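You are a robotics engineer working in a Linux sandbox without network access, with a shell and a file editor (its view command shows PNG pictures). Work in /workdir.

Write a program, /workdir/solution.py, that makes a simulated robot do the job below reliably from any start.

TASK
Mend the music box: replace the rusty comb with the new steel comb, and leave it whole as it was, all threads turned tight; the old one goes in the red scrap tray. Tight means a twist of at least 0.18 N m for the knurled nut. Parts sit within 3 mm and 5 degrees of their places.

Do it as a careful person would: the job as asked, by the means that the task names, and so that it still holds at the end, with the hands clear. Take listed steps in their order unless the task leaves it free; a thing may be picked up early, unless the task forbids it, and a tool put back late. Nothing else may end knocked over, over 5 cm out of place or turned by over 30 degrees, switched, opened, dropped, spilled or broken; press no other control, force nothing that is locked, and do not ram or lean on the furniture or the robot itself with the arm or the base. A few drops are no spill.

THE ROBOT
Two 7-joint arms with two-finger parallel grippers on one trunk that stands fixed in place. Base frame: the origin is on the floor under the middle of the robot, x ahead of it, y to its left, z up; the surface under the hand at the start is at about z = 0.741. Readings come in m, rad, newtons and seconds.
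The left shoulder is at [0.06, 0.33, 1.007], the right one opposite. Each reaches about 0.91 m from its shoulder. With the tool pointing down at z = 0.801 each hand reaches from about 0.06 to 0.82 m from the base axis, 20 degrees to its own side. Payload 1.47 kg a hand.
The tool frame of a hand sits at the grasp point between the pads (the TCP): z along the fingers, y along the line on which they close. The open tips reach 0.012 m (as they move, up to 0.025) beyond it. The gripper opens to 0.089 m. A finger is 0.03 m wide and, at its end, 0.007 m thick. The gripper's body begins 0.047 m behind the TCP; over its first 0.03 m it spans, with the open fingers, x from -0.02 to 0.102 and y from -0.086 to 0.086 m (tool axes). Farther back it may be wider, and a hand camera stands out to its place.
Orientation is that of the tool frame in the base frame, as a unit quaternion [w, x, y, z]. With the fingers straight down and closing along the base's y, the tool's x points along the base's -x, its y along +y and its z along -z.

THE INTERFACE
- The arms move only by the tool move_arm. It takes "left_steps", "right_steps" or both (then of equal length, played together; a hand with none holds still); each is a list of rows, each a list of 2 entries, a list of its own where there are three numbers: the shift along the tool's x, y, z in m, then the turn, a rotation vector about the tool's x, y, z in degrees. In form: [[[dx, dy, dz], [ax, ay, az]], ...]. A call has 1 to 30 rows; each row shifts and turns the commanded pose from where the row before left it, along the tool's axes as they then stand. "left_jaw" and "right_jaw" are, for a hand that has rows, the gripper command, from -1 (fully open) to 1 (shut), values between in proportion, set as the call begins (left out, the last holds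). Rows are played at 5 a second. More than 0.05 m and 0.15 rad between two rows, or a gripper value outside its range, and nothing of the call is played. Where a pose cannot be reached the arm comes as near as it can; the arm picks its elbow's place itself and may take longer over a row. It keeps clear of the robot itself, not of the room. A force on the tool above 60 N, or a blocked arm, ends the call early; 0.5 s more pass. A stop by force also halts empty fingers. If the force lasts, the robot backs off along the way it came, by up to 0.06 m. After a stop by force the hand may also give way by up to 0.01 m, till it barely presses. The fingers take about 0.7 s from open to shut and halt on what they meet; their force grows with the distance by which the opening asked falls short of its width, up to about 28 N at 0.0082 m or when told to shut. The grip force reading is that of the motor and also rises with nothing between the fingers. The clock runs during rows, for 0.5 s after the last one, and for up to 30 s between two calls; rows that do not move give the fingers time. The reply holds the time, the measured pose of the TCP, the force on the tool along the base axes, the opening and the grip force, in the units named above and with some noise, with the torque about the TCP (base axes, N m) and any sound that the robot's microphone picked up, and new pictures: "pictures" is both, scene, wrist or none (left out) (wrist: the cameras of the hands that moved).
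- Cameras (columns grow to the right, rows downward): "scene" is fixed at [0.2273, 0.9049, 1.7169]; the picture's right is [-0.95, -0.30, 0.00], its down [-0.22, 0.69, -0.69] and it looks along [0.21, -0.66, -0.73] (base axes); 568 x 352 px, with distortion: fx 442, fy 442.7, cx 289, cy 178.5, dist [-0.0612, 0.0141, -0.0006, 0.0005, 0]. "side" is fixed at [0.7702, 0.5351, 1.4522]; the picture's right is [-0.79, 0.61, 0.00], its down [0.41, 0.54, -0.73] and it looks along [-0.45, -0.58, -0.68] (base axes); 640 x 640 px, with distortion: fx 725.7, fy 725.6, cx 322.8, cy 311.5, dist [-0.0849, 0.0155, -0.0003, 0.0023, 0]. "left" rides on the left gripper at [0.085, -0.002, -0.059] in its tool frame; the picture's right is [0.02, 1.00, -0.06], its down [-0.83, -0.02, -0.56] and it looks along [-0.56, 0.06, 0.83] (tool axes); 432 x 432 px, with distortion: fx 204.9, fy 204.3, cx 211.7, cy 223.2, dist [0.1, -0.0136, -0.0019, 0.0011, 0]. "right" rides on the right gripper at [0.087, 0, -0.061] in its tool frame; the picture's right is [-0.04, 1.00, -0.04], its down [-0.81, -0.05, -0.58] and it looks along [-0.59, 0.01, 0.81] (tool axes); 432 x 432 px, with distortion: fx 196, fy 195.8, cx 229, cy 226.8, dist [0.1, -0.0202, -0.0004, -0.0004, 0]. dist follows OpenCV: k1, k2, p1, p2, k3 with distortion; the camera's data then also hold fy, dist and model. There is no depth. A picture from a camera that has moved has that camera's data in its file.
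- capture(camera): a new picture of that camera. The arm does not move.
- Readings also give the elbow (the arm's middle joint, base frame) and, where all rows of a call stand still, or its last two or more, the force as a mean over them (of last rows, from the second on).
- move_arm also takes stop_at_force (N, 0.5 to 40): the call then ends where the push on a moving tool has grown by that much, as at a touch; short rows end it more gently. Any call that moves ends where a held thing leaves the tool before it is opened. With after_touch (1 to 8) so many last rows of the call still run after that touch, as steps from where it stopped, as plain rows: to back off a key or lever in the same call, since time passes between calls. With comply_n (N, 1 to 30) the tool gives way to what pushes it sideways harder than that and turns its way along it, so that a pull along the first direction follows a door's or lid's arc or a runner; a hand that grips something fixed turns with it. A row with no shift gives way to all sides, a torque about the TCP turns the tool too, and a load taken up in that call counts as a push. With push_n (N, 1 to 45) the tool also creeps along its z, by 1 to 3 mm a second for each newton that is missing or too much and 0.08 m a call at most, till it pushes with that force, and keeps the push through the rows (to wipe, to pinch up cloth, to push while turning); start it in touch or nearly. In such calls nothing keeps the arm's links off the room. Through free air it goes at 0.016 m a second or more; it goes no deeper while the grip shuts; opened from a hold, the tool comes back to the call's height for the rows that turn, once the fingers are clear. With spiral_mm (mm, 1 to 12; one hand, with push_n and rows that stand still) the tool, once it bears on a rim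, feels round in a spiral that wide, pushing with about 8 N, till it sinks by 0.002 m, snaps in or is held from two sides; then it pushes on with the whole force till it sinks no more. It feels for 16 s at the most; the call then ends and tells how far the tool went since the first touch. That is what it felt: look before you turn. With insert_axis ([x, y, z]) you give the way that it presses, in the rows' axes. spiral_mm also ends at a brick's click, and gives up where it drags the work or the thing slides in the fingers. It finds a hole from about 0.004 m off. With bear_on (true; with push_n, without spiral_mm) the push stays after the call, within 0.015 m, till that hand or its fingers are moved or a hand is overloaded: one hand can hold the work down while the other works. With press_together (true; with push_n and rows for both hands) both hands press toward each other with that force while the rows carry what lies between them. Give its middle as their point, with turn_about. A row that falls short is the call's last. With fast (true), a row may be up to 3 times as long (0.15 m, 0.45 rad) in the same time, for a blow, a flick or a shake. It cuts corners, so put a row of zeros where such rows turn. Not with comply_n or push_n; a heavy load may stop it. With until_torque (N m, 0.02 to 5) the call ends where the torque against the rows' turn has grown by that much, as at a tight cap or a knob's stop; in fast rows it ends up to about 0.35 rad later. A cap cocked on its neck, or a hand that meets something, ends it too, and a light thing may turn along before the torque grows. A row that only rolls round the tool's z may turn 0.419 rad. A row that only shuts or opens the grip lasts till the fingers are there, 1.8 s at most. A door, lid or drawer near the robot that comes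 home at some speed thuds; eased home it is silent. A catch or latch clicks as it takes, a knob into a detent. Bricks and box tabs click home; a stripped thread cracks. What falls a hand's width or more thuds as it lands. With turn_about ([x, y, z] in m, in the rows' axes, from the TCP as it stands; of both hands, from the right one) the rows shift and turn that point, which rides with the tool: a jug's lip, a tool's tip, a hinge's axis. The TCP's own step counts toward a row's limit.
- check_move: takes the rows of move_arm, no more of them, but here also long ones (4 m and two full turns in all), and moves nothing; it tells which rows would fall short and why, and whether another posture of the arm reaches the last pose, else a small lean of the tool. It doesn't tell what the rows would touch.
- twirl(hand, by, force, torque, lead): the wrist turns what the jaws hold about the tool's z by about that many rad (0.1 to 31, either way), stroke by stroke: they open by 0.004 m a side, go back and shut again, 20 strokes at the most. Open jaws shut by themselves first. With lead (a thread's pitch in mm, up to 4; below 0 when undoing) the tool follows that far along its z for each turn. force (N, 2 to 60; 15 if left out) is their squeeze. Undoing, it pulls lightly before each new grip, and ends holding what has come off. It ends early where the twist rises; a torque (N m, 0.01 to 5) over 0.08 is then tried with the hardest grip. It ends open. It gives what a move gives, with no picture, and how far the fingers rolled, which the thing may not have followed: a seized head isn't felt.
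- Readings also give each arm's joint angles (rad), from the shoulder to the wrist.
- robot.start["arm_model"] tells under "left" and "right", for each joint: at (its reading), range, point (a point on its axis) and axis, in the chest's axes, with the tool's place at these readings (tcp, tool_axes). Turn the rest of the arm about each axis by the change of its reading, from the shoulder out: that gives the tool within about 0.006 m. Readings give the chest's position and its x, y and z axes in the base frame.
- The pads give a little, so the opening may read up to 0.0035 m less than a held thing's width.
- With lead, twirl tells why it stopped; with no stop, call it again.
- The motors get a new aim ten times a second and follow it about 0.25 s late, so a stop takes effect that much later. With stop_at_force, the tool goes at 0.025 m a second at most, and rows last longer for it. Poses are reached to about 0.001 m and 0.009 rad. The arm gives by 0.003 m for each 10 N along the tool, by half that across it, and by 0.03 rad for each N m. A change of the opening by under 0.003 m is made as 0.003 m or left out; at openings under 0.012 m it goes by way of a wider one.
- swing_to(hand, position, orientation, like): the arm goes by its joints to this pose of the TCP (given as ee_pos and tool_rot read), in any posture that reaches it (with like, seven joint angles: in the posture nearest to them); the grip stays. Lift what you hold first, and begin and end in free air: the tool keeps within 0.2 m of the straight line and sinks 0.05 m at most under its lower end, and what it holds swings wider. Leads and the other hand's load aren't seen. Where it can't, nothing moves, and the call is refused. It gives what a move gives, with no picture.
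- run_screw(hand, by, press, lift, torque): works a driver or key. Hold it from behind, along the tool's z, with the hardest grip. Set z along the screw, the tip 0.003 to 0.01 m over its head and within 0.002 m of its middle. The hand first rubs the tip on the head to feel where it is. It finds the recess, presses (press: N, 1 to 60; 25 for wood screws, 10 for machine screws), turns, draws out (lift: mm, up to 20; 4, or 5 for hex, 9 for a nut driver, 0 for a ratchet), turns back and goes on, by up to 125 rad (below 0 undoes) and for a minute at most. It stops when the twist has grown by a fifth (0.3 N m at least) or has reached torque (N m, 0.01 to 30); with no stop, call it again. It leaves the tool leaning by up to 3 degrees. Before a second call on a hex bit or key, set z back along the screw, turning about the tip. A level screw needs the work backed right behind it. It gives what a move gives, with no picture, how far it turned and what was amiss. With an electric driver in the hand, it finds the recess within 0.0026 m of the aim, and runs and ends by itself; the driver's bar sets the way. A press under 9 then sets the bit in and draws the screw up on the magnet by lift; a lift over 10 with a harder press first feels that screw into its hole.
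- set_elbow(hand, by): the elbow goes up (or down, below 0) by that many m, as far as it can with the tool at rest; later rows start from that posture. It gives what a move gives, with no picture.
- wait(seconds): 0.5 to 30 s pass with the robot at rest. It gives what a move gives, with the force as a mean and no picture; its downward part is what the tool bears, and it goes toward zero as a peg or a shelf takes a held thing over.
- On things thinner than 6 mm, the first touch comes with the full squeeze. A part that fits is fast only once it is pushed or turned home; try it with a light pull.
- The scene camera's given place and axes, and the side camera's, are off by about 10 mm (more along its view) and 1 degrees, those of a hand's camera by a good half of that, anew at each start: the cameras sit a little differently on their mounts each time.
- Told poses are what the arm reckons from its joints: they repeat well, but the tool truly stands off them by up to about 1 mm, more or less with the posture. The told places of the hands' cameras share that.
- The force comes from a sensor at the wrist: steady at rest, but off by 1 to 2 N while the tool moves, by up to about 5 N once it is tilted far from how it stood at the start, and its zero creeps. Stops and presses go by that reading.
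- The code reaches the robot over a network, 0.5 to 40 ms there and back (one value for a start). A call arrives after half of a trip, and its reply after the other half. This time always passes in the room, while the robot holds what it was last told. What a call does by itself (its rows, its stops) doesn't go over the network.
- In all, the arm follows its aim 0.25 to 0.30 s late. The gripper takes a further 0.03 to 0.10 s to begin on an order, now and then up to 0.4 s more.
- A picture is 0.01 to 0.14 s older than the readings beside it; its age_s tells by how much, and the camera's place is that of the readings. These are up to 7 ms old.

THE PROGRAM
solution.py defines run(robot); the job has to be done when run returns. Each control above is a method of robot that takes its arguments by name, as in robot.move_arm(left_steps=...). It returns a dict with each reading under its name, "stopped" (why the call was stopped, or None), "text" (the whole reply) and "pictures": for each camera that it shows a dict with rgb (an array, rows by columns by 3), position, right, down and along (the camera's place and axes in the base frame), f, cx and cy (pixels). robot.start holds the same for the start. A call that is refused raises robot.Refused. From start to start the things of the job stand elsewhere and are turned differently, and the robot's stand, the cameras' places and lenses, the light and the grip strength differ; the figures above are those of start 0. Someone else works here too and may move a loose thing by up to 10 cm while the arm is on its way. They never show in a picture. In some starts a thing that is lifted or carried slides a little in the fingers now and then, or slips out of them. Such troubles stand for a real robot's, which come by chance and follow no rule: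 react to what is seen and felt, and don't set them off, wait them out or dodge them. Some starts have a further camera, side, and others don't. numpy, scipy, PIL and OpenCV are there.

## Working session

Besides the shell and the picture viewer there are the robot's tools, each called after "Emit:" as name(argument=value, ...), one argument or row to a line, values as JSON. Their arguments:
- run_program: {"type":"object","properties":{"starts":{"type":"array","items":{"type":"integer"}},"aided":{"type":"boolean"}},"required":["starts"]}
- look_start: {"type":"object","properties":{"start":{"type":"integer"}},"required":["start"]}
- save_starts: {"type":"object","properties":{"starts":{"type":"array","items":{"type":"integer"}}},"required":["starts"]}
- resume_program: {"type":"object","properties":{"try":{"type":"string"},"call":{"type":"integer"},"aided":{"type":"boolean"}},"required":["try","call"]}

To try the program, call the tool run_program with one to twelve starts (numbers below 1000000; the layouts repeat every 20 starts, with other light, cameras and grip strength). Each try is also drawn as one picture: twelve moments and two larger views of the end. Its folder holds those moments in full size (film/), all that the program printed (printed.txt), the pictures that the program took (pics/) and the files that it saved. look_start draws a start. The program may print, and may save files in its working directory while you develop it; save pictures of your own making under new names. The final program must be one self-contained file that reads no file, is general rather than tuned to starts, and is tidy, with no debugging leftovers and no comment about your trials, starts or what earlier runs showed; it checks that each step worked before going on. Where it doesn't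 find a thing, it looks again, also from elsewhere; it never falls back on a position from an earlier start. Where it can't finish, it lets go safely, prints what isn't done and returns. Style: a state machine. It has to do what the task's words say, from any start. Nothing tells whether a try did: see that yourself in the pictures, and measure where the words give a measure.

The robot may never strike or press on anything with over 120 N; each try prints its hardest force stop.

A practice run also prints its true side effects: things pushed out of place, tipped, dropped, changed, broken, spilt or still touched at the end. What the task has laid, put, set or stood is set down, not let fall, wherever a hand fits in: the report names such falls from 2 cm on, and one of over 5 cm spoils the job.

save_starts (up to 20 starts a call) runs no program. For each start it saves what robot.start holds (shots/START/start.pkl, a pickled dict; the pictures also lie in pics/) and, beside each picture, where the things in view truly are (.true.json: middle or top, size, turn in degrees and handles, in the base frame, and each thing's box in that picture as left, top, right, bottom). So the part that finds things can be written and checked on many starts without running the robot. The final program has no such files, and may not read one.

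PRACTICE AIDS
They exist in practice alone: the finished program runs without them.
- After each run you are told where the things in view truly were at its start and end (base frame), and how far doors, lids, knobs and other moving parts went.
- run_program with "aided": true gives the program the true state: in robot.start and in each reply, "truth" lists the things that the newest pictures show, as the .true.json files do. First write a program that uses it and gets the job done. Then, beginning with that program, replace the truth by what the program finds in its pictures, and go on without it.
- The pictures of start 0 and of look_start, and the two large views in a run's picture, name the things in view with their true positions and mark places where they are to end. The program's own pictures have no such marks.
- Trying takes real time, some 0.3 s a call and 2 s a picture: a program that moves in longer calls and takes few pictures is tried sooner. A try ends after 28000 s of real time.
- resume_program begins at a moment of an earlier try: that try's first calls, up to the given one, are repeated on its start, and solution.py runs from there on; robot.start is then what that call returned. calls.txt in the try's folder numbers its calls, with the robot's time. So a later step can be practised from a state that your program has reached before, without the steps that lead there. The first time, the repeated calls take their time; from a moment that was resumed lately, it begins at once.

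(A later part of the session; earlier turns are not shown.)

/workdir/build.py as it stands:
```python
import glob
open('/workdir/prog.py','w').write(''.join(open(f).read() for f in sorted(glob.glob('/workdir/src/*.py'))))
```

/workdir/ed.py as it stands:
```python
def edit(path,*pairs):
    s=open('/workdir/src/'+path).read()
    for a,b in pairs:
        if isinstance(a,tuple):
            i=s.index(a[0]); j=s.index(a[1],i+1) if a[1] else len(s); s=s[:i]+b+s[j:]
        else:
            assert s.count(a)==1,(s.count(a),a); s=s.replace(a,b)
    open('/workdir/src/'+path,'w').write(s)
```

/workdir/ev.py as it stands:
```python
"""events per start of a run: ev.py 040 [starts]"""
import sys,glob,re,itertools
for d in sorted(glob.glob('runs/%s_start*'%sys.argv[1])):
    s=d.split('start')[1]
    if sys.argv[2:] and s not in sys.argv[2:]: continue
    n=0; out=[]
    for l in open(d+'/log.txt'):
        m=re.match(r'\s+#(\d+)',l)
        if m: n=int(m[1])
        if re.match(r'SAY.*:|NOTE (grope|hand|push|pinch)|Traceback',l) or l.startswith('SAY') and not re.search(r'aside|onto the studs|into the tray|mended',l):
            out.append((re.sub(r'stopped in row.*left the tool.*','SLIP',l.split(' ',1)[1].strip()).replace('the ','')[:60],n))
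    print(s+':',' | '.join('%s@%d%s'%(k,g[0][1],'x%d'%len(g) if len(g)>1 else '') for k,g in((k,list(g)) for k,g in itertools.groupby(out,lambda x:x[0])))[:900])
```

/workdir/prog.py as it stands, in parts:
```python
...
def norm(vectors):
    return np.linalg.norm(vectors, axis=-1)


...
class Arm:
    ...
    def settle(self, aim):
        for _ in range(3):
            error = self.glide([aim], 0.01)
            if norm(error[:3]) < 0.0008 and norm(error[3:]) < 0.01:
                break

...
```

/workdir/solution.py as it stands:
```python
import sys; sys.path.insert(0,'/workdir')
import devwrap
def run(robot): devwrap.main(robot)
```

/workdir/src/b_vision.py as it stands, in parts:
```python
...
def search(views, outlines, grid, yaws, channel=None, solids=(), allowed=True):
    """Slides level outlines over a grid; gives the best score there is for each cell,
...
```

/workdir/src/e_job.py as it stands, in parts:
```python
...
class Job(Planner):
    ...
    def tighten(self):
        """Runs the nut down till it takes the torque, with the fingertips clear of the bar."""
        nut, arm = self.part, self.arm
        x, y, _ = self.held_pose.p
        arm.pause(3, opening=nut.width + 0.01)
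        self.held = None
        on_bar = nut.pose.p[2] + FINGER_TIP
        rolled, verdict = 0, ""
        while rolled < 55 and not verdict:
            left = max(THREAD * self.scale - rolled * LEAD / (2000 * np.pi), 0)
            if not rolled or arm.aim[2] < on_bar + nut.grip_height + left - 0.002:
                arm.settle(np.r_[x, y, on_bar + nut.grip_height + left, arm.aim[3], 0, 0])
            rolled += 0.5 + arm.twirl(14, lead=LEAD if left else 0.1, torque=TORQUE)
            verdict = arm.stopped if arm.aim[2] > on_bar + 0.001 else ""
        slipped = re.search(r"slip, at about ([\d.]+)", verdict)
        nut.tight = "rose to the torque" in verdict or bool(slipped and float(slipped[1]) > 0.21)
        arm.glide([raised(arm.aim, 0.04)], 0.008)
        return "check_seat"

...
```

```bash
cd /workdir && sed -n "/isn't fast/,\$p" runs/040_start214/log.txt | grep "twirl\|STATE\|calib\|NOTE" | sed 's/ j \[[^]]*\]//; s/F \[.*\] w/w/; s/.hand.: .left., //' | cut -c1-170; python3 - <<'EOF'
import glob,re,numpy as np
np.set_printoptions(precision=1,suppress=True,linewidth=200)
D=[];H=[]
for f in sorted(glob.glob('/workdir/runs/0[34][07]_*/log.txt')+glob.glob('/workdir/runs/025_*/log.txt')):
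    z=None
    for l in open(f):
        m=re.match(r'\s+calib \[([^\]]*)\] \S+ s (\S+)',l)
        if m: t=float(m[1].split()[2]); s=float(m[2])
        m=re.search(r'^\s+#.* p \[[^,]*, [^,]*, ([\d.]+)\]',l)
        if m:
            if 'twirl' in l and "'torque'" in l:
                r=float(re.search(r'rolled: ([\d.]+)',l)[1]); D.append((float(m[1])-z)*1e3+r*1.1/6.283); H.append(((t+.09*s-(z-.0247))*1e3,(t+.09*s-(float(m[1])-.0247))*1e3,'rose' in l or 'nothing' in l))
            z=float(m[1])
D=np.array(D);H=np.array(H);print(len(D),'drift up',np.percentile(D,[0,5,25,50,75,95,100]));print('final overlap at start of last twirl',np.percentile(H[H[:,2]>0,0],[0,5,25,50,75,100]),'at end',np.percentile(H[H[:,2]>0,1],[0,2,5,25,50,75,100]))
EOF
```

```text
STATE recover call 374 t 1316.0 [] grip [ 0.  -0.3 28.5]
STATE prepare call 378 t 1321.6 [] grip [ 0.  -0.3 28.5]
      calib [ 0.4282 -0.0237  0.7356] -15.93 s 1.0312 e 0.83 h 0.00 [ 0.0068  0.0034 -0.001   0.0151 -0.0033  0.0113  0.006 ]
STATE locate call 390 t 1343.8 [] grip [ 0.  -0.3 28.5]
STATE grasp call 393 t 1353.1 [] grip [ 0.  -0.3 28.5]
STATE unscrew call 395 t 1356.9 [] grip [ 0.  -0.3 28.5]
   #399 1412.2 twirl l n0 {'by': -11, 'force': 20, 'lead': -1.1} p [0.4195, -0.0572, 0.8424] w 0.0391  ['fingers rolled: -10.996', 'strokes: 5']
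   #400 1470.8 twirl l n0 {'by': -11, 'force': 20, 'lead': -1.1} p [0.4199, -0.0572, 0.8441] w 0.0391  ['fingers rolled: -10.996', 'strokes: 5']
   #401 1505.5 twirl l n0 {'by': -5, 'force': 20, 'lead': -1.1} p [0.42, -0.0578, 0.8451] w 0.0391  ['fingers rolled: -4.992', 'strokes: 4']
   #407 1537.7 twirl l n0 {'by': -5, 'force': 20, 'lead': -1.1} p [0.4198, -0.0571, 0.8457] w 0.0391  ['fingers rolled: -4.992', 'strokes: 3']
   #414 1563.2 twirl l n0 {'by': -5, 'force': 20, 'lead': -1.1} p [0.4196, -0.0566, 0.8516] w 0.0258 it has come off its thread and is still held ['fingers rolled: -4.363
STATE lift call 414 t 1563.2 [] grip [ 0.   0.  29.2]
STATE carry call 415 t 1565.2 [] grip [ 0.   0.  29.2]
STATE put_on call 418 t 1576.2 [] grip [ 0.  -0.  28.2]
STATE tighten call 426 t 1585.2 [] grip [ 0.1 -0.1 28.2]
   #429 1638.6 twirl l n0 {'by': 14, 'force': 20, 'lead': 1.1, 'torque': 0.24} p [0.4188, -0.0568, 0.849] w 0.0391  ['fingers rolled: 13.998', 'strokes: 6']
   #430 1696.5 twirl l n0 {'by': 14, 'force': 20, 'lead': 1.1, 'torque': 0.24} p [0.4185, -0.0571, 0.8507] w 0.0391  ['fingers rolled: 13.998', 'strokes: 6']
   #431 1771.8 twirl l n0 {'by': 14, 'force': 20, 'lead': 1.1, 'torque': 0.24} p [0.4182, -0.0571, 0.8492] w 0.0391 the twist at the wrist rose to the torque asked for ['
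STATE check_seat call 432 t 1773.6 [] grip [ 0.1 -0.1 28.2]
NOTE rise -0.2
STATE begin_step call 438 t 1785.5  grip [ 0.1 -0.1 28.2]
STATE finish call 438 t 1785.5  grip [ 0.1 -0.1 28.2]
226 drift up [-2.1 -0.7 -0.1  0.3  0.8  1.8  4.2]
final overlap at start of last twirl [ 2.4  5.   7.4  8.2  9.1 13. ] at end [ 1.   3.5  5.   8.5  9.5 10.4 14.4]
```

```bash
cd /workdir && cat > /tmp/e1.py <<'EOF'
import sys; sys.path.insert(0,'/workdir')
from ed import edit
edit('e_job.py',
('''            if not rolled or arm.aim[2] < on_bar + nut.grip_height + left - 0.002:
                arm.settle(np.r_[x, y, on_bar + nut.grip_height + left, arm.aim[3], 0, 0])
''','''            aim = np.r_[x, y, on_bar + nut.grip_height + left, arm.aim[3], 0, 0]
            if not rolled or norm(arm.aim[:3] - aim[:3]) > 0.002:
                arm.settle(aim)
'''))
EOF
python3 /tmp/e1.py && python3 build.py; n=$(grep -n "nut doesn't lie" runs/040_start215/log.txt | head -1| cut -d: -f1); sed -n "$((n-14)),$((n+50))p" runs/040_start215/log.txt | grep "fit \|STATE\|NOTE\|stop_at" | sed 's/ j \[[^]]*\]//; s/move_ //' | cut -c1-140; echo; n=$(grep -n "nut doesn't sit" runs/040_start220/log.txt | head -1| cut -d: -f1); sed -n "$((n-22)),$((n))p" runs/040_start220/log.txt | grep "fit \|STATE\|NOTE\|pictures" | sed 's/ j \[[^]]*\]//; s/move_ //; s/F \[.*\] w/w/' | cut -c1-140
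```

```text
      fit [81] n28 h1 [ 0.4518 -0.0289  0.8357] yaw -134.0 tilt 0.7 d [0.3 0.4 0. ] e 0.42 h 1.00
STATE set_aside call 82 t 383.9 [] grip [ 0.4  0.1 26. ]
      fit [84] n28 h1 [0.5044 0.1697 0.7501] yaw -178.7 tilt 0.1 d [ 0.   0.  -0.6] e 0.07 h 0.00
   #85 386.5 l n15 {'stop_at_force': 3} p [0.5046, 0.17, 0.7737] F [-0.2, 0.5, 0.1] T [-0.07, -0.04, 0.01] w 0.0 stopped in row 5 (left hand
      fit [88] n28 h1 [0.5031 0.1707 0.7346] yaw -179.0 tilt 0.0 d [-2.   0.6  0. ] e -0.12 h 0.00
STATE recover call 88 t 390.9 [] grip [ 0.4  0.1 26. ]
STATE search_box call 92 t 396.7 [] grip [ 0.4  0.1 26. ]
      fit [104, 102, 100, 98, 96, 94] n28 h1 [ 0.452  -0.0297  0.801 ] yaw -24.1 tilt 0.0 d [ 0.2  0.  -4.1] e 0.14 h 0.00
      fit [104, 102, 100, 98, 96, 94] n28 h1 [ 0.4529 -0.0285  0.8   ] yaw -24.1 tilt 0.0 d [  1.1   1.3 -10.1] e 0.15 h 0.17
NOTE hunt6 [-54 222   6] t0 c0.24 e0.14 None
NOTE hunt12 [-53 221   7] t0 c0.42 e0.17 None
STATE found call 110 t 445.1 [] grip [ 0.4  0.1 26. ]
STATE begin_step call 110 t 445.1 [] grip [ 0.4  0.1 26. ]
STATE prepare call 110 t 445.1 [] grip [ 0.4  0.1 26. ]

   #394 1318.3 l n1 {'pictures': 'wrist'} p [0.3843, 0.3656, 0.768] w 0.0274  
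      fit [394] n28 h1 [0.3846 0.3659 0.7391] yaw -143.2 tilt 0.0 d [0.2 0.1 0. ] e 0.86 h 1.00
      fit [394] n28 h1 [0.3846 0.3659 0.7392] yaw -143.2 tilt 0.0 d [0.2 0.1 0. ] e 0.86 h 1.00
STATE lift call 394 t 1318.3 [] grip [ 0.4  0.1 28.8]
STATE carry call 395 t 1320.2 [] grip [ 0.4  0.1 28.8]
   #396 1321.0 l n1 {'pictures': 'wrist'} p [0.3849, 0.3656, 0.7847] w 0.0274  
      fit [396] n28 h1 [0.3848 0.3658 0.756 ] yaw -143.2 tilt 0.0 d [-0.4 -0.1  0.1] e 0.80 h 1.00
      fit [396] n28 h1 [0.3848 0.3658 0.756 ] yaw -143.2 tilt 0.0 d [-0.3 -0.1  0. ] e 0.80 h 1.00
STATE put_on call 398 t 1332.0 [] grip [ 0.1  0.2 28.7]
   #399 1332.8 l n1 {'pictures': 'wrist'} p [0.4107, 0.014, 0.874] w 0.0266  
      fit [399] n170 h0 [0.4042 0.0435 0.741 ] yaw 15.3 tilt 0.0 d [1.  0.3 0. ] e 0.87 h 0.00
   #401 1334.4 l n1 {'pictures': 'wrist'} p [0.4117, 0.0083, 0.8745] w 0.0266  
      fit [401] n28 h1 [0.4119 0.0085 0.8462] yaw -149.5 tilt 0.1 d [0.3 0.1 0.4] e 0.65 h 1.00
```

Emit:
run_program(
  starts=[215,219,224,225,226,227,228,229,230,231,232,233],
)

```text
start 215: the program ran to its end; ended at 2003 s after 557 calls; force stops 0; side effects: none; picture: runs/041_start215/film.png
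truly, at the start (base frame, m): cylinder music box middle [0.464, -0.072, 0.776], turned -114.0 degrees; steel comb middle [0.563, 0.163, 0.74], turned 88.0 degrees; brass clamp bar middle [0.438, -0.06, 0.8], turned -114.0 degrees; knurled nut middle [0.452, -0.031, 0.812], turned -114.0 degrees; knurled nut middle [0.425, -0.089, 0.813], turned 3.0 degrees; rusty comb middle [0.452, -0.066, 0.79], turned -114.0 degrees; red scrap tray top [0.424, -0.332, 0.738], turned -91.0 degrees; red scrap tray middle [0.424, -0.332, 0.745], turned -91.0 degrees; leaflet middle [0.758, -0.108, 0.877], turned -105.0 degrees; round polish tin middle [0.783, -0.492, 0.748], turned -136.0 degrees
truly, at the end (base frame, m): cylinder music box middle [0.463, -0.072, 0.776], turned -115.0 degrees; steel comb middle [0.451, -0.067, 0.79], turned -115.0 degrees; brass clamp bar middle [0.438, -0.061, 0.8], turned -115.0 degrees; knurled nut middle [0.451, -0.03, 0.812], turned -51.0 degrees; knurled nut middle [0.424, -0.089, 0.812], turned -113.0 degrees; rusty comb middle [0.429, -0.335, 0.744], turned -92.0 degrees; red scrap tray top [0.425, -0.332, 0.738], turned -92.0 degrees; red scrap tray middle [0.425, -0.332, 0.745], turned -92.0 degrees
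 the held thing left the tool; the |The music box is mended.

start 219: the program ran to its end; ended at 1381 s after 385 calls; force stops 0; side effects: none; picture: runs/041_start219/film.png
truly, at the start (base frame, m): cylinder music box middle [0.449, 0.187, 0.775], turned -84.0 degrees; steel comb middle [0.442, 0.397, 0.739], turned -143.0 degrees; brass clamp bar middle [0.42, 0.184, 0.801], turned -84.0 degrees; knurled nut middle [0.417, 0.217, 0.814], turned -132.0 degrees; knurled nut middle [0.423, 0.15, 0.813], turned -84.0 degrees; rusty comb middle [0.436, 0.185, 0.791], turned -84.0 degrees; red scrap tray top [0.489, -0.209, 0.737], turned -87.0 degrees; leaflet middle [0.746, 0.073, 0.858], turned -95.0 degrees; red scrap tray middle [0.489, -0.209, 0.744], turned -87.0 degrees
truly, at the end (base frame, m): cylinder music box middle [0.448, 0.187, 0.775], turned -84.0 degrees; steel comb middle [0.434, 0.185, 0.791], turned -84.0 degrees; brass clamp bar middle [0.419, 0.184, 0.801], turned -84.0 degrees; knurled nut middle [0.415, 0.218, 0.813], turned -61.0 degrees; knurled nut middle [0.422, 0.151, 0.813], turned -125.0 degrees; rusty comb middle [0.494, -0.209, 0.743], turned -87.0 degrees; red scrap tray top [0.489, -0.209, 0.737], turned -87.0 degrees; red scrap tray middle [0.489, -0.209, 0.744], turned -87.0 degrees; grooved post middle [0.403, -0.739, 0.773], turned -87.0 degrees; grooved post middle [0.478, -0.735, 0.773], turned -92.0 degrees
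The music box is mended.

start 224: the program ran to its end; ended at 1524 s after 414 calls; force stops 0; side effects: none; picture: runs/041_start224/film.png
truly, at the start (base frame, m): cylinder music box middle [0.395, 0.055, 0.782], turned -57.0 degrees; steel comb middle [0.409, 0.325, 0.743], turned 84.0 degrees; brass clamp bar middle [0.369, 0.038, 0.808], turned -57.0 degrees; knurled nut middle [0.35, 0.067, 0.822], turned -179.0 degrees; knurled nut middle [0.388, 0.008, 0.821], turned -57.0 degrees; rusty comb middle [0.383, 0.047, 0.798], turned -57.0 degrees; red scrap tray top [0.432, -0.21, 0.741], turned -104.0 degrees; red scrap tray middle [0.432, -0.21, 0.747], turned -104.0 degrees; leaflet middle [0.678, 0.174, 0.872], turned -94.0 degrees
truly, at the end (base frame, m): cylinder music box middle [0.394, 0.055, 0.782], turned -57.0 degrees; steel comb middle [0.383, 0.047, 0.798], turned -57.0 degrees; brass clamp bar middle [0.368, 0.037, 0.808], turned -57.0 degrees; knurled nut middle [0.349, 0.067, 0.821], turned 13.0 degrees; knurled nut middle [0.387, 0.009, 0.821], turned -9.0 degrees; rusty comb middle [0.437, -0.212, 0.747], turned -104.0 degrees; red scrap tray top [0.433, -0.21, 0.741], turned -104.0 degrees; red scrap tray middle [0.433, -0.21, 0.747], turned -104.0 degrees; grooved post middle [0.311, -0.726, 0.781], turned -134.0 degrees; grooved post middle [0.485, -0.69, 0.781], turned -138.0 degrees
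The music box is mended.

start 225: the program ran to its end; ended at 1522 s after 420 calls; force stops 0; side effects: none; picture: runs/041_start225/film.png
truly, at the start (base frame, m): cylinder music box middle [0.417, -0.021, 0.783], turned -25.0 degrees; steel comb middle [0.462, 0.202, 0.743], turned 179.0 degrees; brass clamp bar middle [0.404, -0.05, 0.811], turned -25.0 degrees; knurled nut middle [0.372, -0.035, 0.824], turned -25.0 degrees; knurled nut middle [0.437, -0.065, 0.824], turned -25.0 degrees; rusty comb middle [0.411, -0.035, 0.799], turned -25.0 degrees; red scrap tray top [0.452, -0.303, 0.741], turned -95.0 degrees; red scrap tray middle [0.452, -0.303, 0.748], turned -95.0 degrees; leaflet middle [0.684, 0.052, 0.86], turned -89.0 degrees
truly, at the end (base frame, m): cylinder music box middle [0.418, -0.021, 0.783], turned -25.0 degrees; steel comb middle [0.412, -0.034, 0.799], turned -25.0 degrees; brass clamp bar middle [0.404, -0.05, 0.81], turned -25.0 degrees; knurled nut middle [0.372, -0.034, 0.824], turned 60.0 degrees; knurled nut middle [0.437, -0.065, 0.824], turned 55.0 degrees; rusty comb middle [0.457, -0.305, 0.747], turned -95.0 degrees; red scrap tray top [0.452, -0.303, 0.741], turned -95.0 degrees; red scrap tray middle [0.452, -0.303, 0.748], turned -95.0 degrees
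te: the left nut isn't where it was|The music box is mended.

start 226: the program ran to its end; ended at 1692 s after 460 calls; force stops 0; side effects: none; picture: runs/041_start226/film.png
truly, at the start (base frame, m): cylinder music box middle [0.313, 0.06, 0.772], turned -91.0 degrees; steel comb middle [0.498, 0.06, 0.736], turned -15.0 degrees; brass clamp bar middle [0.284, 0.06, 0.798], turned -91.0 degrees; knurled nut middle [0.284, 0.093, 0.81], turned -91.0 degrees; knurled nut middle [0.283, 0.027, 0.811], turned 157.0 degrees; rusty comb middle [0.3, 0.06, 0.788], turned -91.0 degrees; red scrap tray top [0.401, -0.296, 0.734], turned -102.0 degrees; red scrap tray middle [0.401, -0.296, 0.742], turned -102.0 degrees; leaflet middle [0.719, -0.001, 0.863], turned -103.0 degrees
truly, at the end (base frame, m): cylinder music box middle [0.31, 0.058, 0.772], turned -91.0 degrees; steel comb middle [0.297, 0.058, 0.788], turned -91.0 degrees; brass clamp bar middle [0.281, 0.059, 0.798], turned -91.0 degrees; knurled nut middle [0.281, 0.092, 0.81], turned -20.0 degrees; knurled nut middle [0.28, 0.026, 0.81], turned -5.0 degrees; rusty comb middle [0.408, -0.297, 0.74], turned -102.0 degrees; red scrap tray top [0.401, -0.296, 0.734], turned -102.0 degrees; red scrap tray middle [0.401, -0.296, 0.742], turned -102.0 degrees
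): the held thing left the tool; th|The music box is mended.

start 227: the program ran to its end; ended at 1339 s after 384 calls; force stops 0; side effects: none; picture: runs/041_start227/film.png
truly, at the start (base frame, m): cylinder music box middle [0.442, 0.107, 0.785], turned -69.0 degrees; steel comb middle [0.596, 0.231, 0.746], turned -72.0 degrees; brass clamp bar middle [0.413, 0.096, 0.812], turned -69.0 degrees; knurled nut middle [0.4, 0.129, 0.826], turned 131.0 degrees; knurled nut middle [0.425, 0.063, 0.824], turned -69.0 degrees; rusty comb middle [0.428, 0.102, 0.801], turned -69.0 degrees; red scrap tray top [0.55, -0.194, 0.744], turned -97.0 degrees; red scrap tray middle [0.55, -0.194, 0.75], turned -97.0 degrees; leaflet middle [0.79, 0.165, 0.876], turned -84.0 degrees
truly, at the end (base frame, m): cylinder music box middle [0.44, 0.107, 0.785], turned -70.0 degrees; steel comb middle [0.428, 0.102, 0.801], turned -70.0 degrees; brass clamp bar middle [0.411, 0.096, 0.812], turned -70.0 degrees; knurled nut middle [0.399, 0.129, 0.824], turned 137.0 degrees; knurled nut middle [0.423, 0.063, 0.824], turned -147.0 degrees; rusty comb middle [0.556, -0.195, 0.75], turned -97.0 degrees; red scrap tray top [0.55, -0.194, 0.744], turned -97.0 degrees; red scrap tray middle [0.55, -0.194, 0.75], turned -97.0 degrees
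The music box is mended.

start 228: the program ran to its end; ended at 2061 s after 568 calls; force stops 0; side effects: none; picture: runs/041_start228/film.png
truly, at the start (base frame, m): cylinder music box middle [0.417, 0.135, 0.793], turned -94.0 degrees; steel comb middle [0.592, 0.121, 0.754], turned 56.0 degrees; brass clamp bar middle [0.386, 0.137, 0.821], turned -94.0 degrees; knurled nut middle [0.388, 0.173, 0.834], turned -94.0 degrees; knurled nut middle [0.383, 0.102, 0.835], turned 70.0 degrees; rusty comb middle [0.403, 0.136, 0.81], turned -94.0 degrees; red scrap tray top [0.477, -0.158, 0.751], turned -106.0 degrees; red scrap tray middle [0.477, -0.158, 0.758], turned -106.0 degrees
truly, at the end (base frame, m): cylinder music box middle [0.417, 0.135, 0.793], turned -94.0 degrees; steel comb middle [0.403, 0.137, 0.81], turned -94.0 degrees; brass clamp bar middle [0.386, 0.137, 0.82], turned -94.0 degrees; knurled nut middle [0.388, 0.173, 0.834], turned 163.0 degrees; knurled nut middle [0.383, 0.102, 0.834], turned -36.0 degrees; rusty comb middle [0.484, -0.159, 0.758], turned -107.0 degrees; red scrap tray top [0.477, -0.158, 0.751], turned -106.0 degrees; grooved post middle [0.401, -0.716, 0.792], turned -88.0 degrees; grooved post middle [0.476, -0.714, 0.792], turned -93.0 degrees; red scrap tray middle [0.477, -0.158, 0.758], turned -106.0 degrees
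e: the right nut isn't where it was|The music box is mended.

start 229: the program ran to its end; ended at 1431 s after 418 calls; force stops 0; side effects: none; picture: runs/041_start229/film.png
truly, at the start (base frame, m): cylinder music box middle [0.555, -0.046, 0.782], turned -95.0 degrees; steel comb middle [0.458, 0.195, 0.742], turned -134.0 degrees; brass clamp bar middle [0.523, -0.043, 0.809], turned -95.0 degrees; knurled nut middle [0.526, -0.007, 0.824], turned -81.0 degrees; knurled nut middle [0.52, -0.079, 0.823], turned -95.0 degrees; rusty comb middle [0.54, -0.045, 0.798], turned -95.0 degrees; red scrap tray top [0.46, -0.305, 0.739], turned -85.0 degrees; red scrap tray middle [0.46, -0.305, 0.746], turned -85.0 degrees; leaflet middle [0.818, 0.061, 0.874], turned -87.0 degrees
truly, at the end (base frame, m): cylinder music box middle [0.554, -0.046, 0.782], turned -95.0 degrees; steel comb middle [0.54, -0.045, 0.798], turned -95.0 degrees; brass clamp bar middle [0.522, -0.044, 0.809], turned -95.0 degrees; knurled nut middle [0.526, -0.007, 0.823], turned -96.0 degrees; knurled nut middle [0.519, -0.079, 0.823], turned 90.0 degrees; rusty comb middle [0.465, -0.304, 0.746], turned -85.0 degrees; red scrap tray top [0.46, -0.305, 0.739], turned -85.0 degrees; red scrap tray middle [0.46, -0.305, 0.746], turned -85.0 degrees
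te: the left nut isn't where it was|The music box is mended.

start 230: the program ran to its end; ended at 1379 s after 396 calls; force stops 0; side effects: none; picture: runs/041_start230/film.png
truly, at the start (base frame, m): cylinder music box middle [0.562, -0.005, 0.775], turned -88.0 degrees; steel comb middle [0.606, 0.284, 0.739], turned -92.0 degrees; brass clamp bar middle [0.533, -0.006, 0.801], turned -88.0 degrees; knurled nut middle [0.532, 0.027, 0.813], turned -1.0 degrees; knurled nut middle [0.535, -0.039, 0.813], turned -88.0 degrees; rusty comb middle [0.549, -0.006, 0.79], turned -88.0 degrees; red scrap tray top [0.521, -0.295, 0.737], turned -84.0 degrees; red scrap tray middle [0.521, -0.295, 0.745], turned -84.0 degrees
truly, at the end (base frame, m): cylinder music box middle [0.561, -0.005, 0.775], turned -87.0 degrees; steel comb middle [0.548, -0.006, 0.79], turned -87.0 degrees; brass clamp bar middle [0.532, -0.007, 0.801], turned -88.0 degrees; knurled nut middle [0.53, 0.027, 0.813], turned -93.0 degrees; knurled nut middle [0.533, -0.039, 0.813], turned 92.0 degrees; rusty comb middle [0.525, -0.295, 0.743], turned -85.0 degrees; red scrap tray top [0.521, -0.295, 0.737], turned -84.0 degrees; red scrap tray middle [0.521, -0.295, 0.745], turned -84.0 degrees
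The music box is mended.

start 231: the program ran to its end; ended at 1581 s after 416 calls; force stops 0; side effects: none; picture: runs/041_start231/film.png
truly, at the start (base frame, m): cylinder music box middle [0.552, -0.121, 0.785], turned -138.0 degrees; steel comb middle [0.457, 0.284, 0.746], turned 121.0 degrees; brass clamp bar middle [0.531, -0.098, 0.812], turned -138.0 degrees; knurled nut middle [0.557, -0.074, 0.825], turned -138.0 degrees; knurled nut middle [0.505, -0.122, 0.826], turned 74.0 degrees; rusty comb middle [0.543, -0.11, 0.801], turned -138.0 degrees; red scrap tray top [0.58, -0.355, 0.744], turned -90.0 degrees; red scrap tray middle [0.58, -0.355, 0.751], turned -90.0 degrees
truly, at the end (base frame, m): cylinder music box middle [0.551, -0.119, 0.785], turned -138.0 degrees; steel comb middle [0.542, -0.108, 0.801], turned -138.0 degrees; brass clamp bar middle [0.53, -0.097, 0.812], turned -138.0 degrees; knurled nut middle [0.556, -0.073, 0.824], turned 6.0 degrees; knurled nut middle [0.504, -0.12, 0.824], turned 46.0 degrees; rusty comb middle [0.585, -0.355, 0.75], turned -90.0 degrees; red scrap tray top [0.58, -0.355, 0.744], turned -90.0 degrees; red scrap tray middle [0.58, -0.355, 0.751], turned -90.0 degrees; black key middle [0.457, 0.697, 0.753], turned -87.0 degrees
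The music box is mended.

start 232: the program ran to its end; ended at 1511 s after 397 calls; force stops 0; side effects: none; picture: runs/041_start232/film.png
truly, at the start (base frame, m): cylinder music box middle [0.57, 0.13, 0.783], turned -111.0 degrees; steel comb middle [0.606, 0.398, 0.745], turned -59.0 degrees; brass clamp bar middle [0.541, 0.14, 0.81], turned -111.0 degrees; knurled nut middle [0.553, 0.173, 0.824], turned -136.0 degrees; knurled nut middle [0.529, 0.108, 0.825], turned -102.0 degrees; rusty comb middle [0.556, 0.135, 0.799], turned -111.0 degrees; red scrap tray top [0.549, -0.157, 0.743], turned -88.0 degrees; red scrap tray middle [0.549, -0.157, 0.749], turned -88.0 degrees
truly, at the end (base frame, m): cylinder music box middle [0.569, 0.13, 0.783], turned -111.0 degrees; steel comb middle [0.556, 0.136, 0.799], turned -111.0 degrees; brass clamp bar middle [0.54, 0.141, 0.81], turned -111.0 degrees; knurled nut middle [0.553, 0.174, 0.823], turned 115.0 degrees; knurled nut middle [0.528, 0.108, 0.823], turned -124.0 degrees; rusty comb middle [0.554, -0.158, 0.749], turned -89.0 degrees; red scrap tray top [0.549, -0.157, 0.743], turned -88.0 degrees; grooved post middle [0.43, -0.716, 0.781], turned -92.0 degrees; grooved post middle [0.505, -0.72, 0.781], turned -97.0 degrees
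The music box is mended.

start 233: the program ran to its end; ended at 1399 s after 408 calls; force stops 0; side effects: none; picture: runs/041_start233/film.png
truly, at the start (base frame, m): cylinder music box middle [0.503, 0.115, 0.775], turned -117.0 degrees; steel comb middle [0.632, 0.353, 0.737], turned -45.0 degrees; brass clamp bar middle [0.476, 0.129, 0.8], turned -117.0 degrees; knurled nut middle [0.491, 0.159, 0.814], turned -162.0 degrees; knurled nut middle [0.461, 0.099, 0.813], turned -7.0 degrees; rusty comb middle [0.49, 0.122, 0.79], turned -117.0 degrees; red scrap tray top [0.546, -0.217, 0.735], turned -101.0 degrees; red scrap tray middle [0.546, -0.217, 0.742], turned -101.0 degrees
truly, at the end (base frame, m): cylinder music box middle [0.5, 0.116, 0.775], turned -117.0 degrees; steel comb middle [0.488, 0.122, 0.79], turned -117.0 degrees; brass clamp bar middle [0.473, 0.128, 0.8], turned -117.0 degrees; knurled nut middle [0.489, 0.159, 0.813], turned -171.0 degrees; knurled nut middle [0.458, 0.099, 0.813], turned -97.0 degrees; rusty comb middle [0.55, -0.219, 0.741], turned -101.0 degrees; red scrap tray top [0.546, -0.217, 0.735], turned -101.0 degrees; red scrap tray middle [0.546, -0.217, 0.742], turned -101.0 degrees
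: the held thing left the tool; the|The music box is mended.
```

```bash
cd /workdir; python3 ev.py 041
```

```text
215: carry: SLIP@201 | hand_over@256 | set_aside: rusty comb has to be gripped afresh@279 | lift: SLIP@452
219: 
224: 
225: locate: left nut isn't where it was@319
226: carry: SLIP@76x2
227: 
228: carry: SLIP@185x3 | locate: right nut isn't where it was@513
229: locate: left nut isn't where it was@317
230: 
231: grope True 1@306
232: 
233: carry: SLIP@225
```

```bash
cd /workdir && python3 build.py && cp prog.py solution.py && wc -l solution.py && python3 -m py_compile solution.py && grep -nE "open\(|import |truth|pickle|np\.load|imread|imwrite" solution.py
```

```text
2225 solution.py
7:import re
8:from contextlib import suppress
9:from itertools import product
11:import cv2
12:import numpy as np
13:from scipy import fft
14:from scipy.ndimage import maximum_filter1d
15:from scipy.optimize import least_squares
16:from scipy.spatial.transform import Rotation
```

```bash
cd /workdir && sed -n 1,420p solution.py
```

```text
"""Mends the music box: nuts, clamp bar and rusty comb off, steel comb, bar and nuts on.

The hand cameras find the things and are calibrated on the box itself. Every part goes
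through the same states (locate, grasp, carry, place, verify), and a part that is lost or
has been moved is searched for and taken up again.
"""
import re
from contextlib import suppress
from itertools import product

import cv2
import numpy as np
from scipy import fft
from scipy.ndimage import maximum_filter1d
from scipy.optimize import least_squares
from scipy.spatial.transform import Rotation

UP = np.array([0.0, 0.0, 1.0])
TABLE_GUESS = 0.741


# ---------------------------------------------------------------- geometry

def turn(vector):
    return cv2.Rodrigues(np.asarray(vector, float))[0]


def wrap(angle):
    return (angle + np.pi) % (2 * np.pi) - np.pi


def heading(angle):
    return np.array([np.cos(angle), np.sin(angle), 0.0])


def norm(vectors):
    return np.linalg.norm(vectors, axis=-1)


def unit(vectors):
    return vectors / (norm(vectors)[..., None] + 1e-12)


class Pose:
    """A place and an orientation; calling it maps points from its frame to the outer one."""

    def __init__(self, p=(0.0, 0.0, 0.0), R=np.eye(3)):
        self.p, self.R = np.array(p, float), R

    @classmethod
    def level(cls, p, yaw):
        return cls(p, turn(UP * yaw))

    def __call__(self, points):
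        return np.asarray(points) @ self.R.T + self.p

    def __matmul__(self, inner):
        return Pose(self(inner.p), self.R @ inner.R)

    def inside(self, points):
        return (np.asarray(points) - self.p) @ self.R

    def inverse(self):
        return Pose(-self.p @ self.R, self.R.T)

    def shifted(self, by):
        return Pose(self.p + by, self.R)

    def nudged(self, step):
        """Shifted by step[:3] and turned by step[3:], both in the outer frame."""
        return Pose(self.p + step[:3], turn(step[3:6]) @ self.R)

    def near(self, other, distance, angle):
        return norm(self.p - other.p) < distance and abs(wrap(self.yaw - other.yaw)) < angle

    @property
    def yaw(self):
        return np.arctan2(-self.R[0, 1], self.R[1, 1])

    @property
    def tilt(self):
        return np.arccos(np.clip(self.R[2, 2], -1, 1))


def blocks(*spans):
    """Boxes given as (x0, x1, y0, y1, z0, z1), as an array of low and high corners."""
    return np.array(spans, float).reshape(-1, 3, 2).transpose(0, 2, 1)


def corners(solid):
    return np.array([list(product(*block.T)) for block in solid])


def skin(solid, spacing=0.006):
    """Points on the top and bottom faces of the blocks."""
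    points = []
    for low, high in solid:
        counts = np.ceil((high - low)[:2] / spacing).astype(int) + 1
        spans = [np.linspace(low[k], high[k], counts[k]) for k in (0, 1)] + [[low[2], high[2]]]
        points.append(np.stack(np.meshgrid(*spans), -1).reshape(-1, 3))
    return np.concatenate(points)


def gap(pose, solid, points):
    """The distance of each point from the blocks of a solid."""
    local = pose.inside(points)[..., None, :]
    return norm(np.maximum(np.maximum(solid[:, 0] - local, local - solid[:, 1]), 0)).min(-1)


def grown(solid, by):
    return solid + [[-by], [by]]


def first_hit(eye, rays, pose, solid):
    """How far rays from the eye go, in their own lengths, till they meet the solid."""
    start, rays = pose.inside(eye), rays @ pose.R
    rays = np.where(np.abs(rays) < 1e-9, 1e-9, rays)
    hit = np.full(rays.shape[:-1], np.inf)
    for low, high in solid:
        a, b = (low - start) / rays, (high - start) / rays
        enter, leave = np.minimum(a, b).max(-1), np.maximum(a, b).min(-1)
        hit = np.where((enter < leave) & (leave > 0), np.minimum(hit, enter), hit)
    return hit


# ---------------------------------------------------------------- shapes
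# Metres, for a box of nominal size; box and parts share one scale, measured at the start.
# The box's frame is on the table midway between the studs, x toward the cylinder.
# A part's frame is at the middle of its underside (the comb's: of its spine), y along it.

STUD_Y, STUD_TIP, PLATE_TOP, BOX_MIDDLE = 0.034, 0.087, 0.0333, 0.031
COMB_SEAT, BAR_SEAT, NUT_SEAT, NUT_TOP = 0.053, 0.065, 0.074, 0.090
PLATE = (-0.0278, 0.0888, -0.113, 0.113)
BOX_SOLID = blocks((-0.044, 0.106, -0.13, 0.13, 0, 0.021),
                   (-0.035, 0.097, -0.121, 0.121, 0.01, PLATE_TOP),
                   (-0.011, 0.011, -0.053, 0.053, 0.025, 0.053),
                   (0.043, 0.083, -0.08, 0.113, 0.05, 0.063),
                   (0.046, 0.08, -0.08, 0.113, 0.044, 0.07),
                   (0.052, 0.074, -0.08, 0.113, 0.038, 0.077),
                   (0.05, 0.075, -0.116, -0.08, PLATE_TOP, 0.087),
                   (0.047, 0.079, -0.08, -0.0625, 0.025, 0.046),
                   (0.047, 0.079, 0.0625, 0.113, 0.025, 0.046),
                   (-0.003, 0.003, STUD_Y - 0.003, STUD_Y + 0.003, 0.053, STUD_TIP),
                   (-0.003, 0.003, -STUD_Y - 0.003, -STUD_Y + 0.003, 0.053, STUD_TIP))
TRAY_RIM, TRAY_FLOOR = 0.021, 0.004
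FINGER_TIP = 0.0247


def finger_tip(opening):
    return np.interp(opening, [0.03, 0.045, 0.067, 0.089], [FINGER_TIP, 0.0232, 0.0195, 0.012])


def hand_solid(opening):
    """Fingers, links, knuckles, palm, wrist and camera, in the tool frame."""
    half, tip = opening / 2, finger_tip(opening)
    sides = [(-0.015, 0.015, half, half + 0.008, tip - 0.02, tip),
             (-0.016, 0.016, half, half + 0.014, tip - 0.04, tip - 0.02),
             (-0.018, 0.018, half, half + 0.026, tip - 0.06, tip - 0.04),
             (-0.02, 0.02, half, half + 0.042, -0.1, tip - 0.06)]
    mirrored = [(x0, x1, -y1, -y0, z0, z1) for x0, x1, y0, y1, z0, z1 in sides]
    return blocks(*sides, *mirrored, (-0.02, 0.02, -0.05, 0.05, -0.08, -0.047),
                  (-0.045, 0.045, -0.058, 0.058, -0.3, -0.077),
                  (0.062, 0.108, -0.025, 0.025, -0.11, -0.046))


def rectangle(x0, x1, y0, y1, z, spacing=0.004):
    """An outline: rows of a point and its outward normal."""
    rows = []
    for a, b in (((x0, y0), (x1, y0)), ((x1, y0), (x1, y1)), ((x1, y1), (x0, y1)), ((x0, y1), (x0, y0))):
        a, b = np.array([*a, z]), np.array([*b, z])
        count = int(norm(b - a) / spacing)
        normal = np.cross(unit(b - a), UP)
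        rows += [np.r_[a + (b - a) * (k + 0.5) / count, normal] for k in range(count)]
    return np.array(rows)


def circle(x, y, z, radius, count):
    normals = np.array([heading(2 * np.pi * k / count) for k in range(count)])
    return np.hstack([[x, y, z] + radius * normals, normals])


def scaled(outline, scale):
    return np.hstack([outline[:, :3] * scale, outline[:, 3:]])


# ---------------------------------------------------------------- vision

PLAIN_MOUNT = np.array([0, 0, 0, 0, 0, 0, 0.005])


def goldness(rgb):
    return np.sqrt(np.maximum(rgb[..., 1] - 0.5 * rgb[..., 2], 0) + 20) / 4


def yellowness(rgb):
    return np.log((rgb[..., 1] + 12) / (rgb[..., 2] + 12))


def redness(rgb):
    return np.sqrt(np.maximum(rgb[..., 0] - 1.4 * rgb[..., 1], 0) + 10) / 4


def greyness(rgb):
    return np.log((rgb[..., 2] + 12) / (rgb[..., 0] + 12))


def tint(rgb):
    """Colours as points that light and shade move but little."""
    red, green, blue = np.moveaxis(np.log(cv2.medianBlur(np.uint8(rgb), 3) + 12.0), -1, 0)
    return np.dstack([red - green, 0.6 * (green - blue), 0.2 * green])


class View:
    """A picture of a hand camera.

    mount corrects the camera's told data (shift, turn, focal length); its views share it.
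    """

    def __init__(self, picture, mount, tool, opening):
        self.image = picture["rgb"].astype(np.float32)
        self.size = self.image.shape[1::-1]
        self.focal = np.array([picture["f"], picture.get("fy", picture["f"])])
        self.centre = np.array([picture["cx"], picture["cy"]])
        self.dist = picture.get("dist", np.zeros(5))
        left, _, right = np.linalg.svd(np.array([picture[k] for k in ("right", "down", "along")]).T)
        self.told = Pose(picture["position"], left @ right)
        self.mount, self.tool = mount, tool
        self.fingers = hand_solid(opening)[:-1]
        self.fields = {}

    def camera(self, mount=None):
        mount = self.mount if mount is None else mount
        return self.told @ Pose(mount[:3], turn(mount[3:6]))

    def project(self, points, mount=None):
        mount = self.mount if mount is None else mount
        local = self.camera(mount).inside(points)
        x, y = (local[..., k] / np.maximum(local[..., 2], 1e-3) for k in (0, 1))
        k1, k2, p1, p2, k3 = self.dist
        r2 = np.minimum(x * x + y * y, 3.0)
        radial = 1 + r2 * (k1 + r2 * (k2 + r2 * k3))
        bent = [x * radial + 2 * p1 * x * y + p2 * (r2 + 2 * x * x),
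                y * radial + 2 * p2 * x * y + p1 * (r2 + 2 * y * y)]
        return np.stack(bent, -1) * self.focal * (1 + mount[6]) + self.centre

    def sample(self, pixels):
        pixels = pixels.astype(np.float32)
        return cv2.remap(self.image, pixels[..., 0], pixels[..., 1], cv2.INTER_LINEAR,
                         borderMode=cv2.BORDER_REPLICATE)

    def frames(self, pixels):
        return ((pixels > 4) & (pixels < np.array(self.size) - 5)).all(-1)

    def sees(self, points, solids=()):
        seen, eye = self.frames(self.project(points)), self.camera().p
        for pose, solid in [(self.tool, self.fingers), *solids]:
            seen &= first_hit(eye, points - eye, pose, solid) > 1 - 0.002 / norm(points - eye)
        return seen

    def edges(self, channel):
        if channel not in self.fields:
            self.fields[channel] = edge_field(self.image, channel)
        return self.fields[channel]

    def flatten(self, grid, solids=()):
        """The picture laid on a grid of points, and where on it the picture is valid."""
        coarse = self.sees(grid[::3, ::3], solids).astype(np.uint8)
        coarse = cv2.erode(coarse, np.ones((3, 3), np.uint8))
        valid = np.repeat(np.repeat(coarse, 3, 0), 3, 1)[:grid.shape[0], :grid.shape[1]]
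        return self.sample(self.project(grid)), valid > 0


def disc(size):
    return cv2.getStructuringElement(cv2.MORPH_ELLIPSE, (size + 1, size + 1))


def level_grid(centre, half, cell):
    x, y = (np.arange(-round(h / cell), round(h / cell) + 1) * cell for h in np.broadcast_to(half, 2))
    return centre + np.stack(np.meshgrid(x, y, [0.0], indexing="ij"), -1)[:, :, 0]


def edge_field(rgb, channel, thinning=0):
    """Edges as complex numbers of at most unit length.

    With a channel they point the way in which it falls. Without one any change of colour
    counts, and the angle is doubled so that the sense of the change doesn't matter; these
    fade beside a stronger edge within thinning pixels.
    """
    layers = channel(rgb)[..., None] if channel else np.log(rgb + 20)
    layers = np.atleast_3d(cv2.GaussianBlur(layers, (0, 0), 0.9))
    slope = np.gradient(layers, axis=0) + 1j * np.gradient(layers, axis=1)
    if channel:
        return -slope[..., 0] / (np.abs(slope[..., 0]) + 0.04)
    return (slope ** 2).sum(-1) / (cv2.dilate((np.abs(slope) ** 2).sum(-1), disc(2 * thinning)) + 0.03 ** 2)


def search(views, outlines, grid, yaws, channel=None, solids=(), allowed=True):
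    """Slides level outlines over a grid; gives the best score there is for each cell,
    with the yaw and the outline's number that reached it."""
    cell = grid[1, 0, 0] - grid[0, 0, 0]
    field, cover = 0, 0
    for view in views:
        rgb, valid = view.flatten(grid, solids)
        weight = valid / norm(grid - view.camera().p) ** 4
        field, cover = field + edge_field(rgb, channel) * weight, cover + weight
    field = field / (cover + 1e-9)
    margin = int(max(norm(outline[:, :2]).max() for outline in outlines) / cell) + 2
    shape = [fft.next_fast_len(n + margin) for n in field.shape]
    spectrum = fft.fft2(field.astype(np.complex64), shape)
    best = np.full(field.shape + (3,), -1.0)
    for number, outline in enumerate(outlines):
        for yaw in yaws:
            spin = np.exp(1j * yaw)
            places = (outline[:, 0] + 1j * outline[:, 1]) * spin / cell
            normals = ((outline[:, 3] + 1j * outline[:, 4]) * spin) ** (1 if channel else 2)
            stamp = np.zeros(shape, np.complex64)
            np.add.at(stamp, (np.rint(places.real).astype(int), np.rint(places.imag).astype(int)), normals)
            score = fft.ifft2(spectrum * fft.fft2(stamp).conj()).real / len(outline)
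            score = score[:field.shape[0], :field.shape[1]]
            better = (score > best[..., 0]) & allowed
            best[better, 0], best[better, 1:] = score[better], (yaw, number)
    return best


def peaks(best, grid, count, apart):
    """The highest scores of a search, as (score, pose, outline number)."""
    scores, found = best[..., 0].copy(), []
    for _ in range(count):
        at = np.unravel_index(scores.argmax(), scores.shape)
        found.append((scores[at], Pose.level(grid[at], best[at][1]), int(best[at][2])))
        scores[norm(grid - grid[at]) < apart] = -1
    return found


def across_edges(view, pose, outline):
    """An outline's pixels, its outward normals in the picture, and pixels per metre along them."""
    points, outward = pose(outline[:, :3]), outline[:, 3:] @ pose.R.T
    pixels = view.project(points)
    along = unit(view.project(points + 0.001 * np.cross(pose.R[:, 2], outward)) - pixels)
    across = along[:, ::-1] * [1, -1]
    gain = ((view.project(points + 0.001 * outward) - pixels) * across).sum(-1) * 1000
    return pixels, across * np.where(gain < 0, -1, 1)[:, None], np.abs(gain)


def find_edges(view, pose, outline, reach, channel):
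    """Looks across an outline, up to reach metres, for the picture's edges.

    Gives the outline's points that have one, its pixels and the picture's normals there.
    """
    if not len(outline):
        return np.zeros((0, 3)), np.zeros((0, 2)), np.zeros((0, 2))
    pixels, across, gain = across_edges(view, pose, outline)
    span = np.maximum(gain * reach, 1.5)
    steps = np.arange(-np.ceil(span.max()) - 3, np.ceil(span.max()) + 3.1, 0.5)
    line = pixels[:, None] + steps[:, None] * across[:, None]
    rgb = sum(view.sample(line + k * across[:, None, ::-1] * [1, -1]) for k in (-1, 0, 1)) / 3
    if channel:
        slope = -np.gradient(cv2.GaussianBlur(channel(rgb), (7, 1), 1.2), axis=1)
    else:
        slope = norm(np.gradient(cv2.GaussianBlur(np.sqrt(rgb + 10) / 5, (7, 1), 1.2), axis=1))
    crest = (slope >= np.roll(slope, 1, 1)) & (slope > np.roll(slope, -1, 1))
    liking = crest * slope * np.maximum(1 - 0.6 * (steps / span[:, None]) ** 2, 0)
    rows, at = np.arange(len(outline)), liking[:, 1:-1].argmax(1) + 1
    before, top, after = (slope[rows, at + k] for k in (-1, 0, 1))
    offset = steps[at] + 0.25 * np.clip((after - before) / (2 * top - before - after + 1e-9), -1, 1)
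    found = liking[rows, at] > 0.012
    return outline[found, :3], (pixels + offset[:, None] * across)[found], across[found]


def hole_clarity(tone):
    """How far a disc of eight cells' radius round each cell stands out from the ring about it."""
    near = norm(level_grid(np.zeros(3), 2.5, 1 / 8))
    ring, core = (np.float32(k / k.sum()) for k in ((near > 1.4) & (near < 2.2), near < 0.8))
    face = cv2.filter2D(tone, -1, ring)
    grain = np.maximum(cv2.filter2D(tone * tone, -1, ring) - face ** 2, 0).sum(-1)
    contrast = (cv2.filter2D(tone * tone, -1, core) - 2 * cv2.filter2D(tone, -1, core) * face + face ** 2).sum(-1)
    return np.sqrt(np.maximum(contrast, 0)) / (np.sqrt(grain) + 0.05)


def find_hole(view, pose, radius, reach):
    """The pixel of the round hole nearest to the pose, in its plane, and how clear it is.

    On a shadow's edge its hue shows it better than its darkness.
    """
    local = level_grid(np.zeros(3), reach + 3 * radius, radius / 8)
    rgb, within = view.sample(view.project(pose(local))), norm(local) <= reach
    log = np.log(rgb + 12)
    hue = np.dstack([log[..., 0] - log[..., 1]] * 3)
    clarity, tone = max((hole_clarity(log) * within, rgb), (hole_clarity(hue) * within, hue),
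                        key=lambda pair: min(pair[0].max(), 4))
    centre = local[np.unravel_index(clarity.argmax(), clarity.shape)]
    for _ in range(4):
        offset = (local - centre) / radius
        distance = norm(offset)
        basis = np.dstack([np.ones_like(distance), offset[..., :2]])
        ring = (distance > 1.4) & (distance < 2.2)
        change = norm(tone - basis @ np.linalg.lstsq(basis[ring], tone[ring], rcond=None)[0])
        weight = np.clip(2 * change / (np.median(change[distance < 0.9]) + 1e-6) - 0.5, 0, 1)
        weight = weight * np.clip((1.45 - distance) / 0.2, 0, 1) + 1e-9
        centre = (local * weight[..., None]).sum((0, 1)) / weight.sum()
    return view.project(pose(centre)), clarity.max()


class Shape:
    """How a thing looks from above: its outline, its round holes and the channel it shows in."""

    def __init__(self, outline, holes=(), bore=0.0, channel=None, edge_weight=0.8):
        self.outline, self.holes = outline, np.array(holes, float).reshape(-1, 3)
        self.bore, self.channel, self.edge_weight = bore, channel, edge_weight


class Sighting:
    """The edges and holes of a shape that one view shows near a pose."""

    def __init__(self, view, shape, pose, reach, solids=()):
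        self.view, self.shape = view, shape
        self.outline = shape.outline[view.sees(pose(shape.outline[:, :3]), solids)]
        self.points, self.pixels, self.across = find_edges(view, pose, self.outline, reach, shape.channel)
        self.which = np.flatnonzero(view.sees(pose(shape.holes), solids))
        found = [find_hole(view, Pose(pose(shape.holes[k]), pose.R), shape.bore, reach) for k in self.which]
```

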